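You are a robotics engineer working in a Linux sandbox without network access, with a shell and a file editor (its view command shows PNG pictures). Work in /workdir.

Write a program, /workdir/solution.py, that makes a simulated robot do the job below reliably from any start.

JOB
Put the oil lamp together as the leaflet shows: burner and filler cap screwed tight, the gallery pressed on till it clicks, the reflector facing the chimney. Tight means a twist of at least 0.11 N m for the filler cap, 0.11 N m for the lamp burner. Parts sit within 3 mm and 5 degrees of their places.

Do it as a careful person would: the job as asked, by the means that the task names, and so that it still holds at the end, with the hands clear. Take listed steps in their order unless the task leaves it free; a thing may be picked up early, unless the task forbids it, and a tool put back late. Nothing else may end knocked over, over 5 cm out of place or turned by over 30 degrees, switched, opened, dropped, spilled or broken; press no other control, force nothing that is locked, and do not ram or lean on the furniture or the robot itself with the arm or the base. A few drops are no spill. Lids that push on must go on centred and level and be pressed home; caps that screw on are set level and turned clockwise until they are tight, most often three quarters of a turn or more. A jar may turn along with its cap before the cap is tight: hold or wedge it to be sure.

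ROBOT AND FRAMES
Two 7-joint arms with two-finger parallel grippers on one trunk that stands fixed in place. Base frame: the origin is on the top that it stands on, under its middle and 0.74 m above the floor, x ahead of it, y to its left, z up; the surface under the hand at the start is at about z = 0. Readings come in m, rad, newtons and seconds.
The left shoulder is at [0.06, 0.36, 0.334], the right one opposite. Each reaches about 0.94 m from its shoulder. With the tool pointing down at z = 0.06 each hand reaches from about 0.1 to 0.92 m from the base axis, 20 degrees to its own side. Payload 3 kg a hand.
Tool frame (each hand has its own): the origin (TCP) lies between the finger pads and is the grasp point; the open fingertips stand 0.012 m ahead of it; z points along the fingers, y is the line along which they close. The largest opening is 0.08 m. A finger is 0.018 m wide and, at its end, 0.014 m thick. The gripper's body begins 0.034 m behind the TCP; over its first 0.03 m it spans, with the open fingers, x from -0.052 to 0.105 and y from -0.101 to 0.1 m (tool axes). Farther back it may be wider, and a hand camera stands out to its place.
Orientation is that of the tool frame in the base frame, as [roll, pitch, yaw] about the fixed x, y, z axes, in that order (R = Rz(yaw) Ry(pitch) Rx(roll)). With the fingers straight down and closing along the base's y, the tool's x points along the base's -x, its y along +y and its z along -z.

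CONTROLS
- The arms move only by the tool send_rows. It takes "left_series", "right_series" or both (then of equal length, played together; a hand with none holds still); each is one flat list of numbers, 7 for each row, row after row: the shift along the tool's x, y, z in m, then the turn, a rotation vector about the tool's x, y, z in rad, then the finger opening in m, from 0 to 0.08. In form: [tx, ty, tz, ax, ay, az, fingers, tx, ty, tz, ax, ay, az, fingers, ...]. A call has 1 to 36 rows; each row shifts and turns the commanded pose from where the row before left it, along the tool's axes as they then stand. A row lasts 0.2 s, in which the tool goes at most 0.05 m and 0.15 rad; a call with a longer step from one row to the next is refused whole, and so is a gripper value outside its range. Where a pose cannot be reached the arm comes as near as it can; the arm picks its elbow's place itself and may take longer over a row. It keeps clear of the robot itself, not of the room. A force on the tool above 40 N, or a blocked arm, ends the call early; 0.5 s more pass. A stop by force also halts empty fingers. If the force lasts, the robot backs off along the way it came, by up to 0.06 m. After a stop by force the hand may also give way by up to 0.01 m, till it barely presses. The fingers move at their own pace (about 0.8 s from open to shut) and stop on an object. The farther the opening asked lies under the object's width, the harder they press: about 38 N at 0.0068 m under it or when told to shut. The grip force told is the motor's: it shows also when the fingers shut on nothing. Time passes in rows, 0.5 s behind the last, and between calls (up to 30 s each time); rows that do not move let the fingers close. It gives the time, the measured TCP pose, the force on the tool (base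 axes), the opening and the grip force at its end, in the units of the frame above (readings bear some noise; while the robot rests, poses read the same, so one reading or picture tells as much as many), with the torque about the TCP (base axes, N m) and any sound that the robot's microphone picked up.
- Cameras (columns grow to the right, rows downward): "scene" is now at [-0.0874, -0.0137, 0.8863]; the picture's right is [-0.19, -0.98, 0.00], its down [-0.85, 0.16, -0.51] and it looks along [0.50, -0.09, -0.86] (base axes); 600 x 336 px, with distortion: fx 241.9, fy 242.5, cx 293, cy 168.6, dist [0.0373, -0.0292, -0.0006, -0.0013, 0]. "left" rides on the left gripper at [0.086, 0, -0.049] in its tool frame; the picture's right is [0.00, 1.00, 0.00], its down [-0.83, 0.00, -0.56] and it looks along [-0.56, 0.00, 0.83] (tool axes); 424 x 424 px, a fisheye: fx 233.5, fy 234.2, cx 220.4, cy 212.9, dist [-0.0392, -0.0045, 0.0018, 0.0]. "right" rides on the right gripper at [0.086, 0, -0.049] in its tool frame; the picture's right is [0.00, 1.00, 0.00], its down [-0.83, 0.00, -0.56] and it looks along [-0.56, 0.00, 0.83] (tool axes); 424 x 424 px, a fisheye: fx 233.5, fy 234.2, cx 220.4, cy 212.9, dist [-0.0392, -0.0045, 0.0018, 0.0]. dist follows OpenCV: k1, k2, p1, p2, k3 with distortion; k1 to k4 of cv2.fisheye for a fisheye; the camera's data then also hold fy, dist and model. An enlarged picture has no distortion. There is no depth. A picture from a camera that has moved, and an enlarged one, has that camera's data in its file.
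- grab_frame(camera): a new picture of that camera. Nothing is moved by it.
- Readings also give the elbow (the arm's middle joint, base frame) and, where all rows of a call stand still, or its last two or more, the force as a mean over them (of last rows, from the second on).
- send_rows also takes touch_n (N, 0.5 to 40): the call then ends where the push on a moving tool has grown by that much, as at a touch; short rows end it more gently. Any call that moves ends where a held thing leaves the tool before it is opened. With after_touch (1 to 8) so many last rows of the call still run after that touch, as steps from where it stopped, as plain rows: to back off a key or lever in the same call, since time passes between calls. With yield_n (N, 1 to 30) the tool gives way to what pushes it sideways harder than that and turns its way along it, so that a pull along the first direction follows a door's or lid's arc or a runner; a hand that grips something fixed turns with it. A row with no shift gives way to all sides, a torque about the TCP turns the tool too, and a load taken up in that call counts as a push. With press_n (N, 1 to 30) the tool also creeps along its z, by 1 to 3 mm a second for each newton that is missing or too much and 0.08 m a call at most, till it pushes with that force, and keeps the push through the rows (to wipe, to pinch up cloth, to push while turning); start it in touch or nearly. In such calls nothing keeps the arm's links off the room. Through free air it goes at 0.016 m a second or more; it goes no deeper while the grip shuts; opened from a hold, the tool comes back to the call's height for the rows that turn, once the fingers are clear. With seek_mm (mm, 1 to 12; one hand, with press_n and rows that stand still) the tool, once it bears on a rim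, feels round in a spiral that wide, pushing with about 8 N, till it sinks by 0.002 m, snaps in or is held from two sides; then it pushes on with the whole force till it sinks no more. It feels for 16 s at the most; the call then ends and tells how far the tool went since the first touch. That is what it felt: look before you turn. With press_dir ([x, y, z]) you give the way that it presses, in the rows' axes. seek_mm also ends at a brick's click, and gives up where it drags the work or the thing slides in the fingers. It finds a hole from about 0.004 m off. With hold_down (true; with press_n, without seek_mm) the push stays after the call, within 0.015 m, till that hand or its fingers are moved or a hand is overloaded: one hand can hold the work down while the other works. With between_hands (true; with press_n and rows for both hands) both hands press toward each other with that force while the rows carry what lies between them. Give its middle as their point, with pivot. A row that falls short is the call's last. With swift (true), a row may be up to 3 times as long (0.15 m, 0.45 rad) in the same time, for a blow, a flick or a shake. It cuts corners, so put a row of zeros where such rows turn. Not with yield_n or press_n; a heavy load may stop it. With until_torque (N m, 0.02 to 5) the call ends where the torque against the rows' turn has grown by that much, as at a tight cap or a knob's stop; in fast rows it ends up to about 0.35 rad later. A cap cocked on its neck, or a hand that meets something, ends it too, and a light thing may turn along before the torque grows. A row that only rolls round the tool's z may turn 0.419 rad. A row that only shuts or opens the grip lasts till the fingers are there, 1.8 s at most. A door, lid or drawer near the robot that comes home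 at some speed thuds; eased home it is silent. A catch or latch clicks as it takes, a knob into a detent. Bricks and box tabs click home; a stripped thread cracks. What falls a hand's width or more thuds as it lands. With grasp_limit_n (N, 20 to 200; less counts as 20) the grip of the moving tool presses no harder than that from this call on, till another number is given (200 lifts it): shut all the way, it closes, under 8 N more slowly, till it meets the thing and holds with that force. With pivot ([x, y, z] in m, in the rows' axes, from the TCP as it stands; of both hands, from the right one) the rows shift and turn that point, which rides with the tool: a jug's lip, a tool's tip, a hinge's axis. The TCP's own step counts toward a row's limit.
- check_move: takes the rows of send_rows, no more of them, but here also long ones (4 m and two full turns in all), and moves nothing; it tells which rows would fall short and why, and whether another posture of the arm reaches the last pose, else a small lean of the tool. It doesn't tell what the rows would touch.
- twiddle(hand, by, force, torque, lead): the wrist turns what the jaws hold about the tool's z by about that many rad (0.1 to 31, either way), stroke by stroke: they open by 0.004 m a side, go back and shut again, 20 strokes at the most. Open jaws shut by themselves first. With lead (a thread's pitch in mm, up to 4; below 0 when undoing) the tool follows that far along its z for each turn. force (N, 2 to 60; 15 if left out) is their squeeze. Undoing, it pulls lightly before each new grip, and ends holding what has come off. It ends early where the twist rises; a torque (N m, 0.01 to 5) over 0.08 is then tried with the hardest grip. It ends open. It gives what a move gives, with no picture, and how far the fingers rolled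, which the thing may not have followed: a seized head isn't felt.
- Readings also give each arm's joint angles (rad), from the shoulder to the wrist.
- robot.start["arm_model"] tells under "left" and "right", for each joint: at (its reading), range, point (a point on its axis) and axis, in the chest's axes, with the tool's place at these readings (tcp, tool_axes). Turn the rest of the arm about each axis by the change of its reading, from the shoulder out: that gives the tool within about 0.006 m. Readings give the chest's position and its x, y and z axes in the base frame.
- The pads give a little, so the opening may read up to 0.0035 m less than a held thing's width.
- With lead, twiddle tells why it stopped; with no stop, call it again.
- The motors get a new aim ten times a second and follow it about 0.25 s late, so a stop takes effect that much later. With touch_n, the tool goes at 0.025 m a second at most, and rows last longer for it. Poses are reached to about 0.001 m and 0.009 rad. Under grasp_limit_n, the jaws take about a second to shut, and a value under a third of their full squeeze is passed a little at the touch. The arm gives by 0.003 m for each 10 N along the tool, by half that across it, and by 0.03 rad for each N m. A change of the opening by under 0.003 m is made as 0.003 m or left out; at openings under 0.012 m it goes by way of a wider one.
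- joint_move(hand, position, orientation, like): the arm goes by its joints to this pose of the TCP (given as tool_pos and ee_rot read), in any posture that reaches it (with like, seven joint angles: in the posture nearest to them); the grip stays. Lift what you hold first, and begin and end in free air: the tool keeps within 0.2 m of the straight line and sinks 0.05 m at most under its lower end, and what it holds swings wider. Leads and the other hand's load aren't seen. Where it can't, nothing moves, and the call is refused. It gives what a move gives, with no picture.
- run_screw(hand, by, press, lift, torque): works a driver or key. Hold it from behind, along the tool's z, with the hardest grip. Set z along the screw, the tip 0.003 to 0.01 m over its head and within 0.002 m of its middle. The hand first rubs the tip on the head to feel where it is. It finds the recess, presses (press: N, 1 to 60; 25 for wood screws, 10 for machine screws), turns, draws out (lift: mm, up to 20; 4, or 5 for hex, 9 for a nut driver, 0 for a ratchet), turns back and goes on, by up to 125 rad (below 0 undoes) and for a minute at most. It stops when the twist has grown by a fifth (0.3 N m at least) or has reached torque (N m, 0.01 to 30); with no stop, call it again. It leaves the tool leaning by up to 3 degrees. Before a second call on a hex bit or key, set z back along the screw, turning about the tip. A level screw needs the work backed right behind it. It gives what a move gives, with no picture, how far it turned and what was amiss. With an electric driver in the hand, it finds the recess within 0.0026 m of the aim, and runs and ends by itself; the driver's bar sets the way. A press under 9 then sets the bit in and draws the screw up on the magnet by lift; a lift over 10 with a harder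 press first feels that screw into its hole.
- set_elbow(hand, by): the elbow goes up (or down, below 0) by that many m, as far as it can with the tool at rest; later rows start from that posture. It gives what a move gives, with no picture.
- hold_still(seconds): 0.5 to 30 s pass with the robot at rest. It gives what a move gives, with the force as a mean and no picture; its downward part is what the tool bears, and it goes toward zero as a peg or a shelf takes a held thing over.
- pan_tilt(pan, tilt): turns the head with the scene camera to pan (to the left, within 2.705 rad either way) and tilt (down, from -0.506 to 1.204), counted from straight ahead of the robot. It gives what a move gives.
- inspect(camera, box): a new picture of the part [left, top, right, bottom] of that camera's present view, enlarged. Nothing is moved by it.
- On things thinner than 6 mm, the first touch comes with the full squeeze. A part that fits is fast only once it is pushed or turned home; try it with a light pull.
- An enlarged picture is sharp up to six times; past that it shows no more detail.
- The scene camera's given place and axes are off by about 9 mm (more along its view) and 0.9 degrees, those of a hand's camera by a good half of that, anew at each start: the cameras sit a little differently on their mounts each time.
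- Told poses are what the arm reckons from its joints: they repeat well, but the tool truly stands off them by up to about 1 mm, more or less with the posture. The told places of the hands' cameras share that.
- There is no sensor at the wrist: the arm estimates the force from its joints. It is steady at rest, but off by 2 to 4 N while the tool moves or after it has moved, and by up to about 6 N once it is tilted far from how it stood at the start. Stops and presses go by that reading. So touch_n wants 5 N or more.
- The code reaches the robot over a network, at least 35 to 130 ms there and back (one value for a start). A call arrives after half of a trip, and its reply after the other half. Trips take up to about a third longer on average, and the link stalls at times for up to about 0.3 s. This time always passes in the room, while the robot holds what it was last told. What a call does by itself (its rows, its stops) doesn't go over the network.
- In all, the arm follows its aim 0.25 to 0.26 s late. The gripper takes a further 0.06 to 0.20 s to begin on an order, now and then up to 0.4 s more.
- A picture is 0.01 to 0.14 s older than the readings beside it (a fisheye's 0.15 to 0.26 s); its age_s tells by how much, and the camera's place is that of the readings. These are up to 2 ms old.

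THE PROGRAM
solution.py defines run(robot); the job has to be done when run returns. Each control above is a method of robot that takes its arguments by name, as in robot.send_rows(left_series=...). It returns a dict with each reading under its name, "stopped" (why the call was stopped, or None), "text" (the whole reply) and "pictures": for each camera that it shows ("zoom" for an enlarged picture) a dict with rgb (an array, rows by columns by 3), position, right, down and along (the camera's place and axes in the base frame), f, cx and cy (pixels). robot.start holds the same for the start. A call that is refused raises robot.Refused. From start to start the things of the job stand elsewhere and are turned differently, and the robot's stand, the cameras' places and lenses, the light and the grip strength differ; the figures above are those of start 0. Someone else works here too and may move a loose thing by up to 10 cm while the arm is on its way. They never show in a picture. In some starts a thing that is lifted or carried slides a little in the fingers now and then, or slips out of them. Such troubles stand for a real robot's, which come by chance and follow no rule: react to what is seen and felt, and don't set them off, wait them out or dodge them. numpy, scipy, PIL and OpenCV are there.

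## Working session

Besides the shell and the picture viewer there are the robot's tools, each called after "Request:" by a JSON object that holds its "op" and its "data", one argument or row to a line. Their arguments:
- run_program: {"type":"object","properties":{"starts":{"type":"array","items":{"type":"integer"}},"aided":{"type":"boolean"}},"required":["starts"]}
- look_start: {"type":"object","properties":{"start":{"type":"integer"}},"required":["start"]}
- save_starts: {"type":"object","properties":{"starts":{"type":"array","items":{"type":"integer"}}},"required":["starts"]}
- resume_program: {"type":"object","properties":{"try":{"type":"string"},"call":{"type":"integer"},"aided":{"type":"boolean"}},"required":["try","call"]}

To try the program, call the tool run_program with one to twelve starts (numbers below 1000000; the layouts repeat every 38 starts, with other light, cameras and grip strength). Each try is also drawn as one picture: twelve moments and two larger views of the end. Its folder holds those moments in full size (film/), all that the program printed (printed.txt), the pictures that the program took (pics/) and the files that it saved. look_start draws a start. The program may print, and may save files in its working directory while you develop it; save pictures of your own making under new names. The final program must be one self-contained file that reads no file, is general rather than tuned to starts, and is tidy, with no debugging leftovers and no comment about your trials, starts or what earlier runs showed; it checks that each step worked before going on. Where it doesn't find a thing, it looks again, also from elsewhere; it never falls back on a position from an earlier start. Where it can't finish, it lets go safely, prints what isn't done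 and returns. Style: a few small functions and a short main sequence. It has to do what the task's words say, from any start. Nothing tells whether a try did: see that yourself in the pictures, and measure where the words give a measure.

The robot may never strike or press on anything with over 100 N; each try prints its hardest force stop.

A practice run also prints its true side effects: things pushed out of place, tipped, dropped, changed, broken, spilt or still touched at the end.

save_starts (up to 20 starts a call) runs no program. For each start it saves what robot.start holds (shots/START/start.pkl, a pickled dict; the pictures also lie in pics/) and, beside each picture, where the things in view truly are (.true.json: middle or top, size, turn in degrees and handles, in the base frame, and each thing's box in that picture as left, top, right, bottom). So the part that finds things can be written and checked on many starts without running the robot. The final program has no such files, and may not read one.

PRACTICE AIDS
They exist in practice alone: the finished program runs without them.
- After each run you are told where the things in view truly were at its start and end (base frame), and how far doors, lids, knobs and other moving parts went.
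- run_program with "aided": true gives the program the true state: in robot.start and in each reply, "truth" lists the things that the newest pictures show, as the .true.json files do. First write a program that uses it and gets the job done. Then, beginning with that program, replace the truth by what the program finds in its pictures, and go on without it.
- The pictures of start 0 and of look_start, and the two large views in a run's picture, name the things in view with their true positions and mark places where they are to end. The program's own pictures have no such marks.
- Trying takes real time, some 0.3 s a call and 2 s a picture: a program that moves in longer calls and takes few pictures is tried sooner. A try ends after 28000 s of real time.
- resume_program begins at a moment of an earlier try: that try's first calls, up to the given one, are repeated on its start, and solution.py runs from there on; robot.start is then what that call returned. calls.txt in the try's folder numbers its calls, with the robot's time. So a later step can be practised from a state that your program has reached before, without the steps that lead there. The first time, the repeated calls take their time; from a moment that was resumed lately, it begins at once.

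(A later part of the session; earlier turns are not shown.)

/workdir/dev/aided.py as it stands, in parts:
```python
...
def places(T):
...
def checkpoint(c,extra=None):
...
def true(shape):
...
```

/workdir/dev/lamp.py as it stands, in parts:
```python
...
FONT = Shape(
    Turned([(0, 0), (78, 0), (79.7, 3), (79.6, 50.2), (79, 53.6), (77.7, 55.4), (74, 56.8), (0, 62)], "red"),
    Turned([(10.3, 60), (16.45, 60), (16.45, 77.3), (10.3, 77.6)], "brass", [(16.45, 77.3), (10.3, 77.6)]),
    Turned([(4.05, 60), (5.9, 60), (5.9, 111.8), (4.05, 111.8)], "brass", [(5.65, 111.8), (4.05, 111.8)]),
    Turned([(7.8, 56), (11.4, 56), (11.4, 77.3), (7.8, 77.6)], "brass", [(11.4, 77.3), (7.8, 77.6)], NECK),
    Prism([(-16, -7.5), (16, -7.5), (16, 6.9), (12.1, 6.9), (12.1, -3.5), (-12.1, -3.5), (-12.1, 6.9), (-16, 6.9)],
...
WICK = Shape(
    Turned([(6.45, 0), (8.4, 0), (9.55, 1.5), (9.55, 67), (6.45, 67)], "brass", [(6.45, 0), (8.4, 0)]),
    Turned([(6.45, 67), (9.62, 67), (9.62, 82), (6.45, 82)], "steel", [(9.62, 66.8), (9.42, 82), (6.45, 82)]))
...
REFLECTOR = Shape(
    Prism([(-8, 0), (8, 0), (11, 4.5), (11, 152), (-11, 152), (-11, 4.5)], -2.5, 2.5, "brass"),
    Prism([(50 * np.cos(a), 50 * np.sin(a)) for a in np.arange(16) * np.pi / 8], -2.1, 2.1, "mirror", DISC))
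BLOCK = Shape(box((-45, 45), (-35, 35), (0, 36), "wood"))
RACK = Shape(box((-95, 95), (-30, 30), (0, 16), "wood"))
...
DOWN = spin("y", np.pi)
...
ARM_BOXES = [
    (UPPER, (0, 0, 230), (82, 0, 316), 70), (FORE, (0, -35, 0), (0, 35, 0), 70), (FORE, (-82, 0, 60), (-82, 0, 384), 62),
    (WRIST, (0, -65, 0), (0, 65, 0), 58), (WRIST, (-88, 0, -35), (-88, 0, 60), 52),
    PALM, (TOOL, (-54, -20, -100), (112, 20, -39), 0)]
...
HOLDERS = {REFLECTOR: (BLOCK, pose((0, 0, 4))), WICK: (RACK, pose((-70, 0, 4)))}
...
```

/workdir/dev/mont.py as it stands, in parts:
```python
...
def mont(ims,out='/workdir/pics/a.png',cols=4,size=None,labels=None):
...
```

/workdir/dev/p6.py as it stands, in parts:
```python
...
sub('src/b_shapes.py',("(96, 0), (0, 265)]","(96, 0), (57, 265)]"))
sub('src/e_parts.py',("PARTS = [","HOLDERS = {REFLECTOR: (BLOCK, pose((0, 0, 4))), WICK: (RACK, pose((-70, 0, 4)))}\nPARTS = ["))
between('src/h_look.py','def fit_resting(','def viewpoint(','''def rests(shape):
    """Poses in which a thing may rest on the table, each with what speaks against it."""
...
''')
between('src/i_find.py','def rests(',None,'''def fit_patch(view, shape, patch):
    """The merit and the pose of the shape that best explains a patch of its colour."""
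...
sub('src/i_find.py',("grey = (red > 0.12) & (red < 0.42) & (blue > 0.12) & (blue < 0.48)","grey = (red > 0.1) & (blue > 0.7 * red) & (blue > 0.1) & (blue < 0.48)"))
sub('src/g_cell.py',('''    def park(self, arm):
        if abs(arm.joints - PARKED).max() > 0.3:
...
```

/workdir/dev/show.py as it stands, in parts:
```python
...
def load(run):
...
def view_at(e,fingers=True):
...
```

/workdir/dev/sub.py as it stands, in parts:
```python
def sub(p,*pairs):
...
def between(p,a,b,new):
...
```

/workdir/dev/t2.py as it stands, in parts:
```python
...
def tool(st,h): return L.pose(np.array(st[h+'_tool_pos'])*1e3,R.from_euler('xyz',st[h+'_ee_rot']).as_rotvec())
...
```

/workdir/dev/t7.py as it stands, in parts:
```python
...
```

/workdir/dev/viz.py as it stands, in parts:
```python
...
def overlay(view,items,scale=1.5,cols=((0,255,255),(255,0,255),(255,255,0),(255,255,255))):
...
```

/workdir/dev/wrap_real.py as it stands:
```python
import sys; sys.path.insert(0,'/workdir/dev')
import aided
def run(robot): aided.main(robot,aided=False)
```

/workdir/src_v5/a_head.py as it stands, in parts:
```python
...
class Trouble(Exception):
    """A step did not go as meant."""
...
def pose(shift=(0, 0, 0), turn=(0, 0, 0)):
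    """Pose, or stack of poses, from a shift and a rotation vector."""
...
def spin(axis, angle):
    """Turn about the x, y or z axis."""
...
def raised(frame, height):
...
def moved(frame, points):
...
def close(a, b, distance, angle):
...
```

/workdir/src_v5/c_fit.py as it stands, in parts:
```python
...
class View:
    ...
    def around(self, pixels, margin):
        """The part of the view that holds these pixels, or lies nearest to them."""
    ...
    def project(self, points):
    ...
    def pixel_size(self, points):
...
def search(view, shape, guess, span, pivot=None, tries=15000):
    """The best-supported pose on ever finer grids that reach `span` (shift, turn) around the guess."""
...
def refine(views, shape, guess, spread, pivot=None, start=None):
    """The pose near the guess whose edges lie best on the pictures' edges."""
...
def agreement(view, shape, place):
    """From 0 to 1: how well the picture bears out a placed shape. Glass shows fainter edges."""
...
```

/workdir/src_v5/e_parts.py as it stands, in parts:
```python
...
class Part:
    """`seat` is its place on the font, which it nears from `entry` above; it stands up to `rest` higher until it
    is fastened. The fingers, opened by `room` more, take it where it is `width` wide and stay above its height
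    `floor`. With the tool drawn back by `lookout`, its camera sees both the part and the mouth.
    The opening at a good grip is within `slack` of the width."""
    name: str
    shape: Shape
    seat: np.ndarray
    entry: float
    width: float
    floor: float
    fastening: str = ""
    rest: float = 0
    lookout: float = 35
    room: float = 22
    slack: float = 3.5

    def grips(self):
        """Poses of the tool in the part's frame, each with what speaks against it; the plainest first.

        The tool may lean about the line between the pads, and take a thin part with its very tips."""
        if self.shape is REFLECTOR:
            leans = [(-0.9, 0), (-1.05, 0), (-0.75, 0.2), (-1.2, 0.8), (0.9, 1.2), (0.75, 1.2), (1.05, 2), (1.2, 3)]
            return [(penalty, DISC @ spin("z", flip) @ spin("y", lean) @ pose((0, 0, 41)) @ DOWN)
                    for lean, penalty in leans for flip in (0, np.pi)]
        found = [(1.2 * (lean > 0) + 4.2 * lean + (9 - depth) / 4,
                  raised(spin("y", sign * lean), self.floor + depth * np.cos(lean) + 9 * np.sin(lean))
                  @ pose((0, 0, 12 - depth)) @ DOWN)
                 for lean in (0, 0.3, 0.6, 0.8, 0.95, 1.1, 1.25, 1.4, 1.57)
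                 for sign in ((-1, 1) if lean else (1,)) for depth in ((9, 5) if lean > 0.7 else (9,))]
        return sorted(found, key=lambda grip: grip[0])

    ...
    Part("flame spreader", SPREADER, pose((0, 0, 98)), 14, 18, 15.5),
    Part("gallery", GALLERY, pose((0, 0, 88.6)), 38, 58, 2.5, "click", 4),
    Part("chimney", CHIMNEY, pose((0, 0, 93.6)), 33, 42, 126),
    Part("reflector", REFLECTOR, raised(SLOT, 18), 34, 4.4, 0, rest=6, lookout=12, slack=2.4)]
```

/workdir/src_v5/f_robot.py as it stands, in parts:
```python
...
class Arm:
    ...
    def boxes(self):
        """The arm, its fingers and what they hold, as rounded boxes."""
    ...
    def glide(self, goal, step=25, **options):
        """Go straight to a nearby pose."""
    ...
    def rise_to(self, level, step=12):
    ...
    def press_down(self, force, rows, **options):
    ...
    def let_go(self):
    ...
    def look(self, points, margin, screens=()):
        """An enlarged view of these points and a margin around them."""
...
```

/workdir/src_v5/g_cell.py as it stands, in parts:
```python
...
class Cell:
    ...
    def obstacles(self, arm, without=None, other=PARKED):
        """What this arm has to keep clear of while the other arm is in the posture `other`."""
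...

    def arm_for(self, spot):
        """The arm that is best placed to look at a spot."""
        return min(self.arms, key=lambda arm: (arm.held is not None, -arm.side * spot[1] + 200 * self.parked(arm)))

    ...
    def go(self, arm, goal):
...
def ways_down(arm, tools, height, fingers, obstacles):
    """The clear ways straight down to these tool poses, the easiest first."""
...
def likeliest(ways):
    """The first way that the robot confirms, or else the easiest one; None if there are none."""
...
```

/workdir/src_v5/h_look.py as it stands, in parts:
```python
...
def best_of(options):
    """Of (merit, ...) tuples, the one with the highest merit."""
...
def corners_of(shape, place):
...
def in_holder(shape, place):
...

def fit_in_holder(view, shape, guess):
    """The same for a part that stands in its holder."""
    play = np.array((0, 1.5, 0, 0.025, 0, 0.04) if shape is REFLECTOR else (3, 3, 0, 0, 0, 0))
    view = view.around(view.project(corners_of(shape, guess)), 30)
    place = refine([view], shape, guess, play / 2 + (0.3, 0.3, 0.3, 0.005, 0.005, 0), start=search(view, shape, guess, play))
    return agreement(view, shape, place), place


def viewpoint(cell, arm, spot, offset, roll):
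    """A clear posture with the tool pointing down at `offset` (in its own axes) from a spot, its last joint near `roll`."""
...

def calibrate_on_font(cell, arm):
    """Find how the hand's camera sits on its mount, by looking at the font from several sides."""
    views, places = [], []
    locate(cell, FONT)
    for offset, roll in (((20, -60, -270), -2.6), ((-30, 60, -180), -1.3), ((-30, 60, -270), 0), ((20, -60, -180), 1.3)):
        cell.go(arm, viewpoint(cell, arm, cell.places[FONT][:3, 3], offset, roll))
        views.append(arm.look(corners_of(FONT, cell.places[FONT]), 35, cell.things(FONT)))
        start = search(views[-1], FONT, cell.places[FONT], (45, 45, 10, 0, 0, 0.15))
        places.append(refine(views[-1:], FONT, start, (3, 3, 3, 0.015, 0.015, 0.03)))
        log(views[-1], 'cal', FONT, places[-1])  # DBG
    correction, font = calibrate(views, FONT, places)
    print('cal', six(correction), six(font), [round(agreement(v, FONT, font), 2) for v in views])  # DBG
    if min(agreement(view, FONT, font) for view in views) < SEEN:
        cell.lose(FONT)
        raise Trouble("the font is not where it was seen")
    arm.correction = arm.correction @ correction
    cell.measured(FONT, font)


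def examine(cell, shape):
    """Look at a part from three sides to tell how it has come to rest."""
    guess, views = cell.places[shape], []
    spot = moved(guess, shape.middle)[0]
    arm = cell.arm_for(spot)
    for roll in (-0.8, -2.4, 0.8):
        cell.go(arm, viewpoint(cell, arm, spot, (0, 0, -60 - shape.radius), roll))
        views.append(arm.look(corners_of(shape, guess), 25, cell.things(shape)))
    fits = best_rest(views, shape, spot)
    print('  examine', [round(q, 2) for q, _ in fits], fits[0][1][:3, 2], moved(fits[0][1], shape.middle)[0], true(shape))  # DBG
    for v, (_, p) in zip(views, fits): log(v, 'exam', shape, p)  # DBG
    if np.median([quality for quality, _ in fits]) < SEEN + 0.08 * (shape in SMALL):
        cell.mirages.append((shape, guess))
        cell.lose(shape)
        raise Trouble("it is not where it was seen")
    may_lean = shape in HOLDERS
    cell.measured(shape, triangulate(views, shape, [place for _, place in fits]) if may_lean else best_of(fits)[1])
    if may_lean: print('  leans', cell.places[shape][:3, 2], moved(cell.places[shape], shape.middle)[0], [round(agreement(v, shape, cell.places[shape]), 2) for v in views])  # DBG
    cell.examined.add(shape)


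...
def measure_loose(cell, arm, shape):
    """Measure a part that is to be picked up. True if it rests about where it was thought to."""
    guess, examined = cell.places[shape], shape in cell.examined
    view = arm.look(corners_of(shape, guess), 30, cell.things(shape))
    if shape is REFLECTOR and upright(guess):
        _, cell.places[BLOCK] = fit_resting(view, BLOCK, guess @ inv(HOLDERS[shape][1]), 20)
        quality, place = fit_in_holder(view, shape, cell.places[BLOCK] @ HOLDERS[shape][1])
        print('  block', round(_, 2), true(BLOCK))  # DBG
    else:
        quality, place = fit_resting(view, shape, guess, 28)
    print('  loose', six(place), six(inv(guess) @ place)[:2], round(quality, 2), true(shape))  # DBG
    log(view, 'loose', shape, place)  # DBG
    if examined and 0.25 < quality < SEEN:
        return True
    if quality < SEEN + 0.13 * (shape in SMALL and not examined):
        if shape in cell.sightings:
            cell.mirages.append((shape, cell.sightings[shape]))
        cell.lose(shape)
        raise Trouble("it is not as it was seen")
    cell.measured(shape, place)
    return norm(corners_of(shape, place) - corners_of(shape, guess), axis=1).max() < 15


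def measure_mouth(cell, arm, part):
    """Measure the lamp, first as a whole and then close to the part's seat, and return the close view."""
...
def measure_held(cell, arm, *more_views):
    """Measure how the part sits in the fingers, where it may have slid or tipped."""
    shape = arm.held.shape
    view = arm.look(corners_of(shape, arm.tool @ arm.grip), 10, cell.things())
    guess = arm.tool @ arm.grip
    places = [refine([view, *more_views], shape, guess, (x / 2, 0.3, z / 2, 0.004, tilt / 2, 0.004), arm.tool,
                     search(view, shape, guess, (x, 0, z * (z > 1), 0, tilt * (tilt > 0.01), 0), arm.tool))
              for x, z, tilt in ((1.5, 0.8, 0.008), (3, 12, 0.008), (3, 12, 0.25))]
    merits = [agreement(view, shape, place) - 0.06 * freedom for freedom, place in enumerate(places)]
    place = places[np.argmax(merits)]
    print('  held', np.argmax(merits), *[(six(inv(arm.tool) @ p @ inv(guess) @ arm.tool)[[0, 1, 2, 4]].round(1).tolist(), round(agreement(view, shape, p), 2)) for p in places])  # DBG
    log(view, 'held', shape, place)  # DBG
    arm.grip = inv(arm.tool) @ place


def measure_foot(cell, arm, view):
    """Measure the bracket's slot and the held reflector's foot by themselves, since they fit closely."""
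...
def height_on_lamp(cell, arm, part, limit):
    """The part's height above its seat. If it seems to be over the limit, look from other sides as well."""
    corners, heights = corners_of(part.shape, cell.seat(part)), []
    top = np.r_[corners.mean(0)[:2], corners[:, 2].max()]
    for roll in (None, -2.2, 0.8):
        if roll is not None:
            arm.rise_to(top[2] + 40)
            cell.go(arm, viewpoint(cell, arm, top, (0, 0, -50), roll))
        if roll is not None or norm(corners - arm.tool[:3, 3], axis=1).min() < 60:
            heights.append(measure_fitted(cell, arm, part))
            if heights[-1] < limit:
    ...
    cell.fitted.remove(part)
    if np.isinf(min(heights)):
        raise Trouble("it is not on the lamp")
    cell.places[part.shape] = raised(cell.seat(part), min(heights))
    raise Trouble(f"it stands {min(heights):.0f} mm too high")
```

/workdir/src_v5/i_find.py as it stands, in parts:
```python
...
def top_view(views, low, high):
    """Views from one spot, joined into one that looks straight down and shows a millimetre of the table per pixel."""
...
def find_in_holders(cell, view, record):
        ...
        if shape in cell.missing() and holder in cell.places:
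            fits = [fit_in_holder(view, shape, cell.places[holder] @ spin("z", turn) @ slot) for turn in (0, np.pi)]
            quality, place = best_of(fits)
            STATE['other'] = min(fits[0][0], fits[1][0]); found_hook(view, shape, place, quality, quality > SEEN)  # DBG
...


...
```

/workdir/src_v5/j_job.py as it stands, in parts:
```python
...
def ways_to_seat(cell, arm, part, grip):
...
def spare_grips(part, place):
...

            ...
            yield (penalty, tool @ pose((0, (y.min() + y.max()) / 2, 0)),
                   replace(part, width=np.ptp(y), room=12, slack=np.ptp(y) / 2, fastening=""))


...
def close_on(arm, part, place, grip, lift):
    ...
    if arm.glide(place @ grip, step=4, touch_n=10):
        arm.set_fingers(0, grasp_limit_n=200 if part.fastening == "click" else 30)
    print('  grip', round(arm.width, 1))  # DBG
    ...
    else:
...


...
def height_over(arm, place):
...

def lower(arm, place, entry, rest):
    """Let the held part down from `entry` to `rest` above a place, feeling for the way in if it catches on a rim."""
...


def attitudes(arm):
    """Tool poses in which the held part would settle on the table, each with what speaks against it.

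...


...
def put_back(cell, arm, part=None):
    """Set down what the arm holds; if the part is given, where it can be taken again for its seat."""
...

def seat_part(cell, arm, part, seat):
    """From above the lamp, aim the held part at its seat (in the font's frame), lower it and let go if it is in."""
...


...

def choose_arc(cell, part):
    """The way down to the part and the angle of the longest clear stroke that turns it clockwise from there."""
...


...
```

View /workdir/pics/a.png

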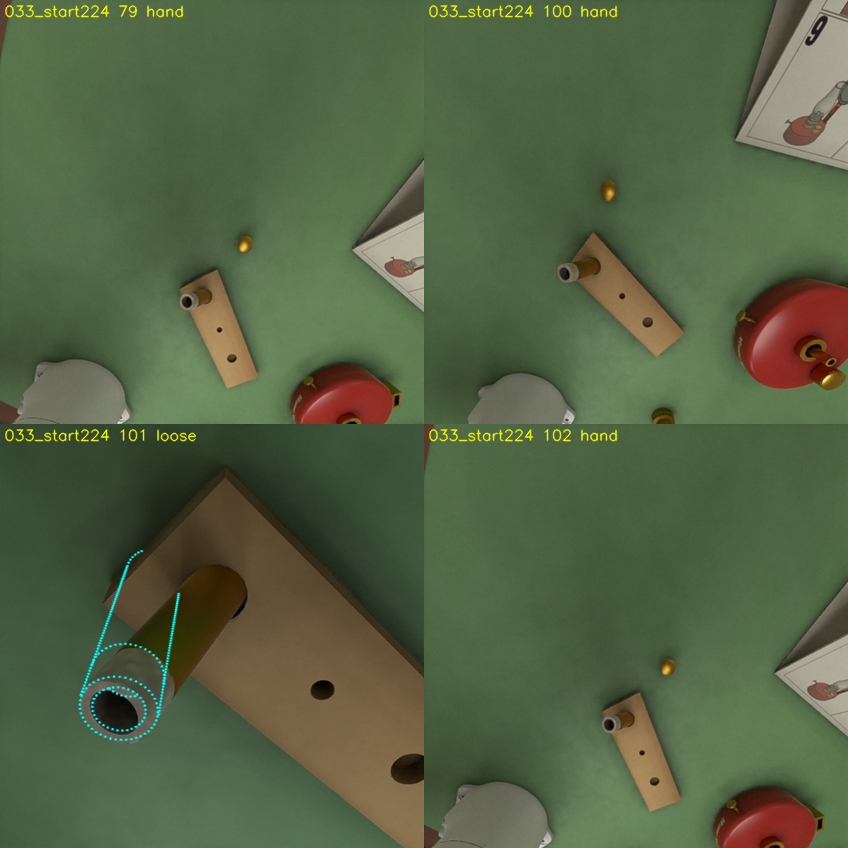

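```bash
cd /workdir/dev; cat > /tmp/e.py <<'EOF'
from sub import *
sub('src/e_parts.py',
('''    The opening at a good grip is within `slack` of the width."""''','''    The opening at a good grip, of `squeeze` newtons at most, is within `slack` of the width."""'''),
('''    slack: float = 3.5
''','''    slack: float = 3.5
    squeeze: float = 30
'''),
('(0.9, 1.2), (0.75, 1.2), (1.05, 2), (1.2, 3)]','(0.9, 4), (0.75, 4), (1.05, 4.8), (1.2, 5.8)]'),
('38, 58, 2.5, "click", 4)','38, 58, 2.5, "click", 4, squeeze=200)'),
('slack=2.4)]','slack=2.4, squeeze=200)]'))
sub('src/g_cell.py',
('''    def arm_for(self, spot):
        """The arm that is best placed to look at a spot."""
        return min(self.arms,''','''    def arms_for(self, spot):
        """Both arms; first the one that is better placed to look at a spot."""
        return sorted(self.arms,'''))
between('src/h_look.py','def fit_in_holder','def calibrate_on_font','''def fit_in_holder(view, shape, guess, fallen=False):
    """The same for a part that stands in its holder. A wick that has fallen into its hole may lean."""
    play = np.array((0, 1.5, 0, 0.025, 0, 0.04) if shape is REFLECTOR else (3, 3, 0, 0.3 * fallen, 0.3 * fallen, 0))
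    corners = corners_of(shape, guess)
    view = view.around(view.project(corners), 30 / view.pixel_size(corners))
    start = search(view, shape, guess, play)
    place = refine([view], shape, guess, play / 2 + (0.3, 0.3, 0.3, 0.005, 0.005, 0), start=start)
    return agreement(view, shape, place), place


def go_to_look(cell, arms, spot, offset, roll):
    """Bring the first of the arms that has an easy way there to `offset` from a spot, and return that arm.

    The offset is in the axes of the tool, which points down; the arm's last joint comes to be near `roll`."""
    ways = []
    for arm, extra in product(arms, (0, 60, 120)):
        if all(way.cost > 1.5 for way in ways):
            tools = pose(spot + (0, 0, extra)) @ spin("z", np.arange(18) * np.pi / 9) @ DOWN @ pose(offset)
            ways += ways_down(arm, tools, 0, arm.boxes()[len(ARM_BOXES):], cell.obstacles(arm))
    if not ways:
        raise Trouble("there is no clear place to look from")
    way = min(ways, key=lambda way: way.cost + abs(way.hover[6] - roll))
    cell.go(way.arm, way.hover)
    return way.arm


''')
sub('src/h_look.py',
('cell.go(arm, viewpoint(cell, arm, cell.places[FONT][:3, 3], offset, roll))','go_to_look(cell, [arm], cell.places[FONT][:3, 3], offset, roll)'),
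('''    arm = cell.arm_for(spot)
    for roll in (-0.8, -2.4, 0.8):
        cell.go(arm, viewpoint(cell, arm, spot, (0, 0, -60 - shape.radius), roll))
''','''    for roll in (-0.8, -2.4, 0.8):
        arm = go_to_look(cell, cell.arms_for(spot), spot, (0, 0, -60 - shape.radius), roll)
'''),
('''        print('  block', round(_, 2), true(BLOCK))  # DBG
''','''        print('  block', round(_, 2), true(BLOCK))  # DBG
    elif in_holder(shape, guess) and shape in cell.lost:
        quality, place = fit_in_holder(view, shape, guess, fallen=True)
'''),
('cell.go(arm, viewpoint(cell, arm, top, (0, 0, -50), roll))','go_to_look(cell, [arm], top, (0, 0, -50), roll)'),
('''    if np.isinf(min(heights)):
''','''    if np.isinf(min(heights)):
        cell.lost[part.shape] = cell.seat(part)
'''),
('''    """Measure how the part sits in the fingers, where it may have slid or tipped."""''','''    """Measure how the part sits in the fingers. True if it has not slid or tipped much."""'''),
('''    arm.grip = inv(arm.tool) @ place
''','''    arm.grip = inv(arm.tool) @ place
    return close(place, guess, 6, 0.08)
'''))
sub('src/i_find.py',
('''            fits = [fit_in_holder(view, shape, cell.places[holder] @ spin("z", turn) @ slot) for turn in (0, np.pi)]
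''','''            fits = [fit_in_holder(view, shape, end @ slot, shape in cell.lost)
                    for end in cell.places[holder] @ spin("z", (0, np.pi))]
'''),
('''    arm = cell.arm_for(spot)
    cell.go(arm, viewpoint(cell, arm, spot, (0, 0, -330), roll))
    view = arm.look(spot, 190)
''','''    view = go_to_look(cell, cell.arms_for(spot), spot, (0, 0, -330), roll).look(spot, 190)
'''))
sub('src/j_job.py',('grasp_limit_n=200 if part.fastening == "click" else 30','grasp_limit_n=part.squeeze'),
(', slack=np.ptp(y) / 2, fastening=""))',', slack=np.ptp(y) / 2, squeeze=30))'))
between('src/j_job.py','def lower(','def attitudes','''def aim(arm, place):
    """Bring the held part to a pose. The arm stops a little differently each time, so it may take a few tries."""
    for _ in range(5):
        arm.glide(place @ inv(arm.grip))
        arm.look(place[:3, 3], 40)
        print('  aim', (arm.tool @ arm.grip - place)[:3, 3])  # DBG
        if norm((arm.tool @ arm.grip - place)[:2, 3]) < 0.7:
            return


def lower(arm, place, entry, rest):
    """Let the held part down from `entry` to `rest` above a place, feeling for the way in if it catches on a rim.

    The reflector is given one go, since feeling around swivels it in the fingers."""
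    aim(arm, raised(place, entry + 4))
    for _ in range(1 if arm.held.shape is REFLECTOR else 3):
        arm.glide(raised(arm.tool, rest / 2 - 1 - height_over(arm, place)), step=3, touch_n=8)
        print('  in', STATE['n'], (arm.tool @ arm.grip - place)[:3, 3], arm.force, bool(arm.stopped))  # DBG
        if height_over(arm, place) > rest + 3.5:
            arm.press_down(10, 5, seek_mm=4)
            print('  seek', STATE['n'], (arm.tool @ arm.grip - place)[:3, 3], arm.force, str(arm.stopped)[30:50])  # DBG
        if height_over(arm, place) < rest + 3.5:
            return True
    return False


''')
between('src/j_job.py','def seat_part(','def choose_arc','''def seated(cell, arm, part):
    """Whether the held part is seen to be down in its seat."""
    measure_held(cell, arm, measure_mouth(cell, arm, part))
    *aside, height = (arm.tool @ arm.grip - cell.seat(part))[:3, 3]
    print('  down', np.array([*aside, height]))  # DBG
    return norm(aside) < 7.5 and -6 < height < 2.5 + part.rest * (part.fastening != "click")


def seat_part(cell, arm, part, seat):
    """From above the lamp, aim the held part at its seat (in the font's frame), lower it and let go if it is in."""
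    arm.glide(raised(cell.places[FONT] @ seat, part.entry + 4) @ inv(arm.grip) @ pose((0, 0, 4 - part.lookout)))
    view = measure_mouth(cell, arm, part)
    measure_held(cell, arm, view)
    if part.shape is REFLECTOR:
        measure_foot(cell, arm, view)
    checkpoint(cell, seat)  # DBG
    arm.heard = ""
    if lower(arm, cell.places[FONT] @ seat, part.entry, part.rest):
        if part.fastening == "click":
            for f in (8, 11, 14, 17, 20, 24): arm.heard or arm.press_down(f, 4) or arm.heard and print('  snapped at', f, arm.force)  # DBG
            arm.press_down(30, 8)
            print('  press', height_over(arm, cell.seat(part)), arm.force, arm.heard)  # DBG
        if seated(cell, arm, part) or "snap" in arm.heard:
            arm.let_go()


def insert(cell, arm, part):
    """Carry the held part to the lamp and leave it in its seat. If it will not go in, set it down for a new grip."""
    for _ in range(4):
        way = likeliest(ways_to_seat(cell, arm, part, inv(arm.grip)))
        if way is None:
            break
        seat = inv(cell.places[FONT]) @ way.tool @ arm.grip
        cell.go(arm, way.hover)
        if measure_held(cell, arm):
            try:
                seat_part(cell, arm, part, seat)
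            finally:
                if arm.held is None:
                    cell.fitted.append(part)
                arm.rise_to(way.tool[2, 3] + (45 if arm.held is None else way.lift[2]))
            if arm.held is None:
                return
    put_back(cell, arm, part)
    raise Trouble("it does not go in as it was held")


''')
EOF
PYTHONPATH=.:$PYTHONPATH python3 /tmp/e.py; python3 build.py; cat show.py; grep -n "viewpoint\|arm_for" *.py | grep -v "^lamp\|^final" | head
```

```text
unused [] undefined [] lines 1705 long [137, 750, 785, 802, 829, 863, 1330, 1542]
from viz import *
import aided,sys
from lamp import *
def load(run):
    import glob
    d=run if '/' in str(run) else glob.glob(f'/workdir/runs/{int(run):03d}_*')[0]
    return pickle.load(open(d+'/log.pkl','rb'))
def shape_of(e):
    if e['shape']!='lamp': return aided.NAMES[e['shape']]
    sh=FONT
    for p in PARTS:
        if p.name in e['fitted']: sh=sh.plus(p.shape,p.seat)
    return sh
def view_at(e,fingers=True):
    v=View.__new__(View); v.rgb,v.focal,v.centre,v.told,v.pose=e['rgb'],e['focal'],e['centre'],e['told'],e['pose']; v.size=np.array(v.rgb.shape[1::-1])
    v.screens=[(aided.NAMES[n],p) for n,p in e['screens']]
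    for tool,w,q,c in e['arms'] or []:
        if fingers and abs(tool@CAMERA-v.told).max()<15: v.screens.append((Shape(*[box(*zip(lo,hi),'black') for _,lo,hi,_ in [PALM,*finger_boxes(w,w)]]),tool)); v.tool=tool
    return v
if __name__=='__main__':
    LOG,T=load(sys.argv[1])
    if len(sys.argv)<3: print(' '.join(f"{i}:{e['tag']}/{e['shape'].split()[-1]}@{e['n']}" for i,e in enumerate(LOG))); sys.exit()
    idx=list(eval(sys.argv[2])); sc=float(sys.argv[4]) if len(sys.argv)>4 else 1
    mont([overlay(view_at(LOG[i]),[(shape_of(LOG[i]),LOG[i]['place'])] if LOG[i]['place'] is not None and len(sys.argv)<6 else [],sc) for i in idx],cols=int(sys.argv[3]) if len(sys.argv)>3 else 4,labels=[f"{i} {LOG[i]['tag']}" for i in idx])
p4.py:17:between('src/h_look.py','def fit_standing(','def viewpoint(','''def fit_resting(view, shape, guess, reach):
p6.py:4:between('src/h_look.py','def fit_resting(','def viewpoint(','''def rests(shape):
p6.py:145:            cell.go(arm, viewpoint(cell, arm, spot, (0, 0, -330), roll))
u6.py:10:g=viewpoint(c,a,np.array([321.15,521.94,0]),(0,0,-330),-2.2); R=route(a,g,c.obstacles(a,other=c.arms[1].joints)); print(R)
```

```bash
cd /workdir/dev; cat > w4.py <<'EOF'
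from show import *
import time
LOG,T=load('/workdir/runs/033_start224'); ims=[]
rack=pose((317.5,238.5,0),(0,0,np.arctan2(238.5-301,317.5-347)))
for i in (79,100,102,101):
    e=LOG[i]; v=view_at(e); t=time.time()
    if e['tag']=='hand':
        v=top_view([v],np.array([340,300])-260,np.array([340,300])+260); v.screens=[(RACK,rack)]
        fits=[fit_in_holder(v,WICK,end@HOLDERS[WICK][1],True) for end in rack@spin('z',(0,np.pi))]
    else:
        v.screens=[(RACK,rack)]; fits=[fit_in_holder(v,WICK,last,True)]
    print(i,[(round(q,2),p[:3,3].round(1),p[:3,2].round(2),moved(p,WICK.middle)[0].round()) for q,p in fits],round(time.time()-t,1))
    last=best_of(fits)[1]; ims.append(overlay(v,[(WICK,last)],1))
mont(ims,cols=2)
EOF
python3 w4.py; python3 t7.py "range(0,38,3)"
```

```text
79 [(0.7, array([346.8, 301. ,   4. ]), array([-0.1 ,  0.27,  0.96]), array([343., 312.,  43.])), (0.14, array([288.2, 175.5,   4. ]), array([0.38, 0.16, 0.91]), array([304., 182.,  41.]))] 0.3
100 [(0.82, array([346.6, 302. ,   4. ]), array([-0.1 ,  0.26,  0.96]), array([343., 313.,  43.])), (0.11, array([288.2, 175.2,   4. ]), array([ 0.34, -0.02,  0.94]), array([302., 175.,  43.]))] 0.3
102 [(0.7, array([346.7, 300.8,   4. ]), array([-0.1 ,  0.27,  0.96]), array([342., 312.,  43.])), (0.13, array([288.2, 175.4,   4. ]), array([0.39, 0.16, 0.91]), array([304., 182.,  41.]))] 0.3
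101 [(0.84, array([346.4, 298.4,   4.9]), array([-0.11,  0.3 ,  0.95]), array([342., 311.,  44.]))] 0.7
0 r0.3/0.2/1.2 l0.0/0.1/0.6 [l2.1] l0.0/0.0/0.4 l0.0/0.1/0.3 [l3.8] l0.0/0.1/0.7 l0.0/0.5/0.9 r0.3/0.7/0.6 r1.1/1.1/0.4 19
3 r0.3/0.9/1.6 l0.0/0.2/0.6 [l4.2] r0.6/0.2/0.6 r0.3/0.5/0.4 [r4.2] r0.0/1.3/1.0 l0.6/0.6/0.2 r1.1/0.6/0.3 22
6 l0.0/0.1/1.0 l0.3/0.8/0.3 [l4.2] r0.0/1.2/0.6 r0.0/0.1/0.5 [l4.2] r0.3/0.1/0.7 l0.3/1.0/0.9 r0.3/1.6/0.0 r0.9/1.1/1.5 22
9 r0.0/0.2/1.7 l0.0/1.2/0.6 [l4.2] l0.0/0.1/0.4 r0.0/0.0/0.5 [l4.2] r0.0/1.4/0.9 l0.0/0.7/0.9 l0.6/0.3/0.2 r1.1/0.8/1.3 18
12 r0.3/1.1/2.3 l0.0/0.1/0.6 [l4.2] r0.6/0.2/0.6 r0.0/0.9/0.4 [l4.2] r0.0/0.2/0.8 r0.0/1.4/1.1 r0.0/2.8/0.1 r1.1/0.8/4.1 26
15 r0.0/0.1/1.1 r0.0/0.1/0.7 [r4.2] l0.0/0.3/1.9 r0.6/0.7/0.4 [r4.2] r0.9/1.4/0.7 r0.0/1.3/0.9 l0.0/0.1/0.8 l0.9/0.3/0.5 37
18 r0.6/0.7/0.8 l0.0/0.1/0.6 [l4.2] l0.0/0.8/0.4 r0.0/0.1/0.3 [r4.2] r0.0/0.4/0.6 l0.0/1.6/0.9 l0.3/0.8/0.1 r1.1/0.4/0.6 21
21 l0.0/0.2/2.0 l0.0/0.1/1.7 [l4.2] l0.0/2.5/0.4 l0.0/3.4/0.3 [l4.2] l0.0/1.0/0.7 l0.0/0.6/0.9 l0.0/0.0/0.1 l0.9/0.5/0.7 17
24 r0.6/0.5/0.3 [r4.2] r0.0/0.8/0.4 r0.3/0.6/0.4 [r4.2] r0.0/0.1/0.7 l0.3/1.4/0.8 l0.3/0.6/0.1 r0.9/1.8/1.4 21
27 l0.3/2.8/0.7 l0.3/1.4/0.4 [l4.2] r0.0/0.1/2.4 l0.0/0.1/0.3 [l4.2] l0.0/0.2/0.7 l0.3/1.3/0.9 r0.8/1.3/0.1 r0.9/3.4/0.7 33
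30 r0.3/0.8/1.1 r0.0/0.3/0.7 [r4.2] r0.0/0.0/0.4 r0.0/0.6/0.3 [r4.2] l0.3/1.1/0.7 l0.0/0.5/2.1 r0.0/0.3/0.1 r1.1/0.8/2.0 18
33 l0.0/0.2/1.0 l0.0/0.8/0.6 [l1.9] r0.0/0.1/1.8 r0.3/0.1/0.6 [l4.0] l0.0/0.1/0.6 l0.0/1.5/0.9 r0.3/2.0/0.1 r1.1/1.8/3.3 16
36 r0.3/0.2/0.9 r0.3/0.9/0.6 [r4.2] r0.0/0.1/0.4 l1.0/1.5/0.3 [r4.2] l0.3/1.4/1.4 r0.0/2.5/0.9 l0.6/0.5/0.3 l0.8/0.6/1.9 34
```

View /workdir/pics/a.png

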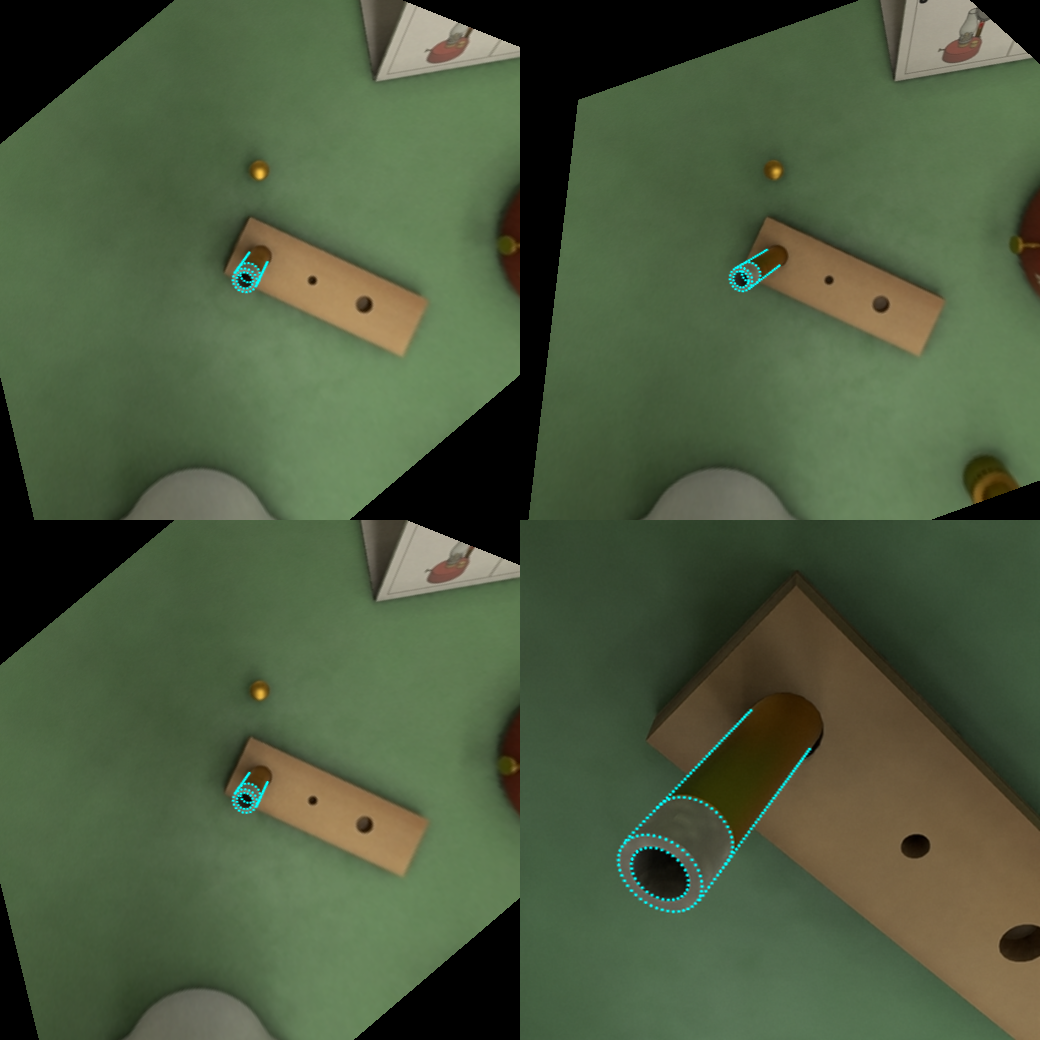

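```bash
cd /workdir; cp dev/wrap_real.py solution.py
```

```text
(no output)
```

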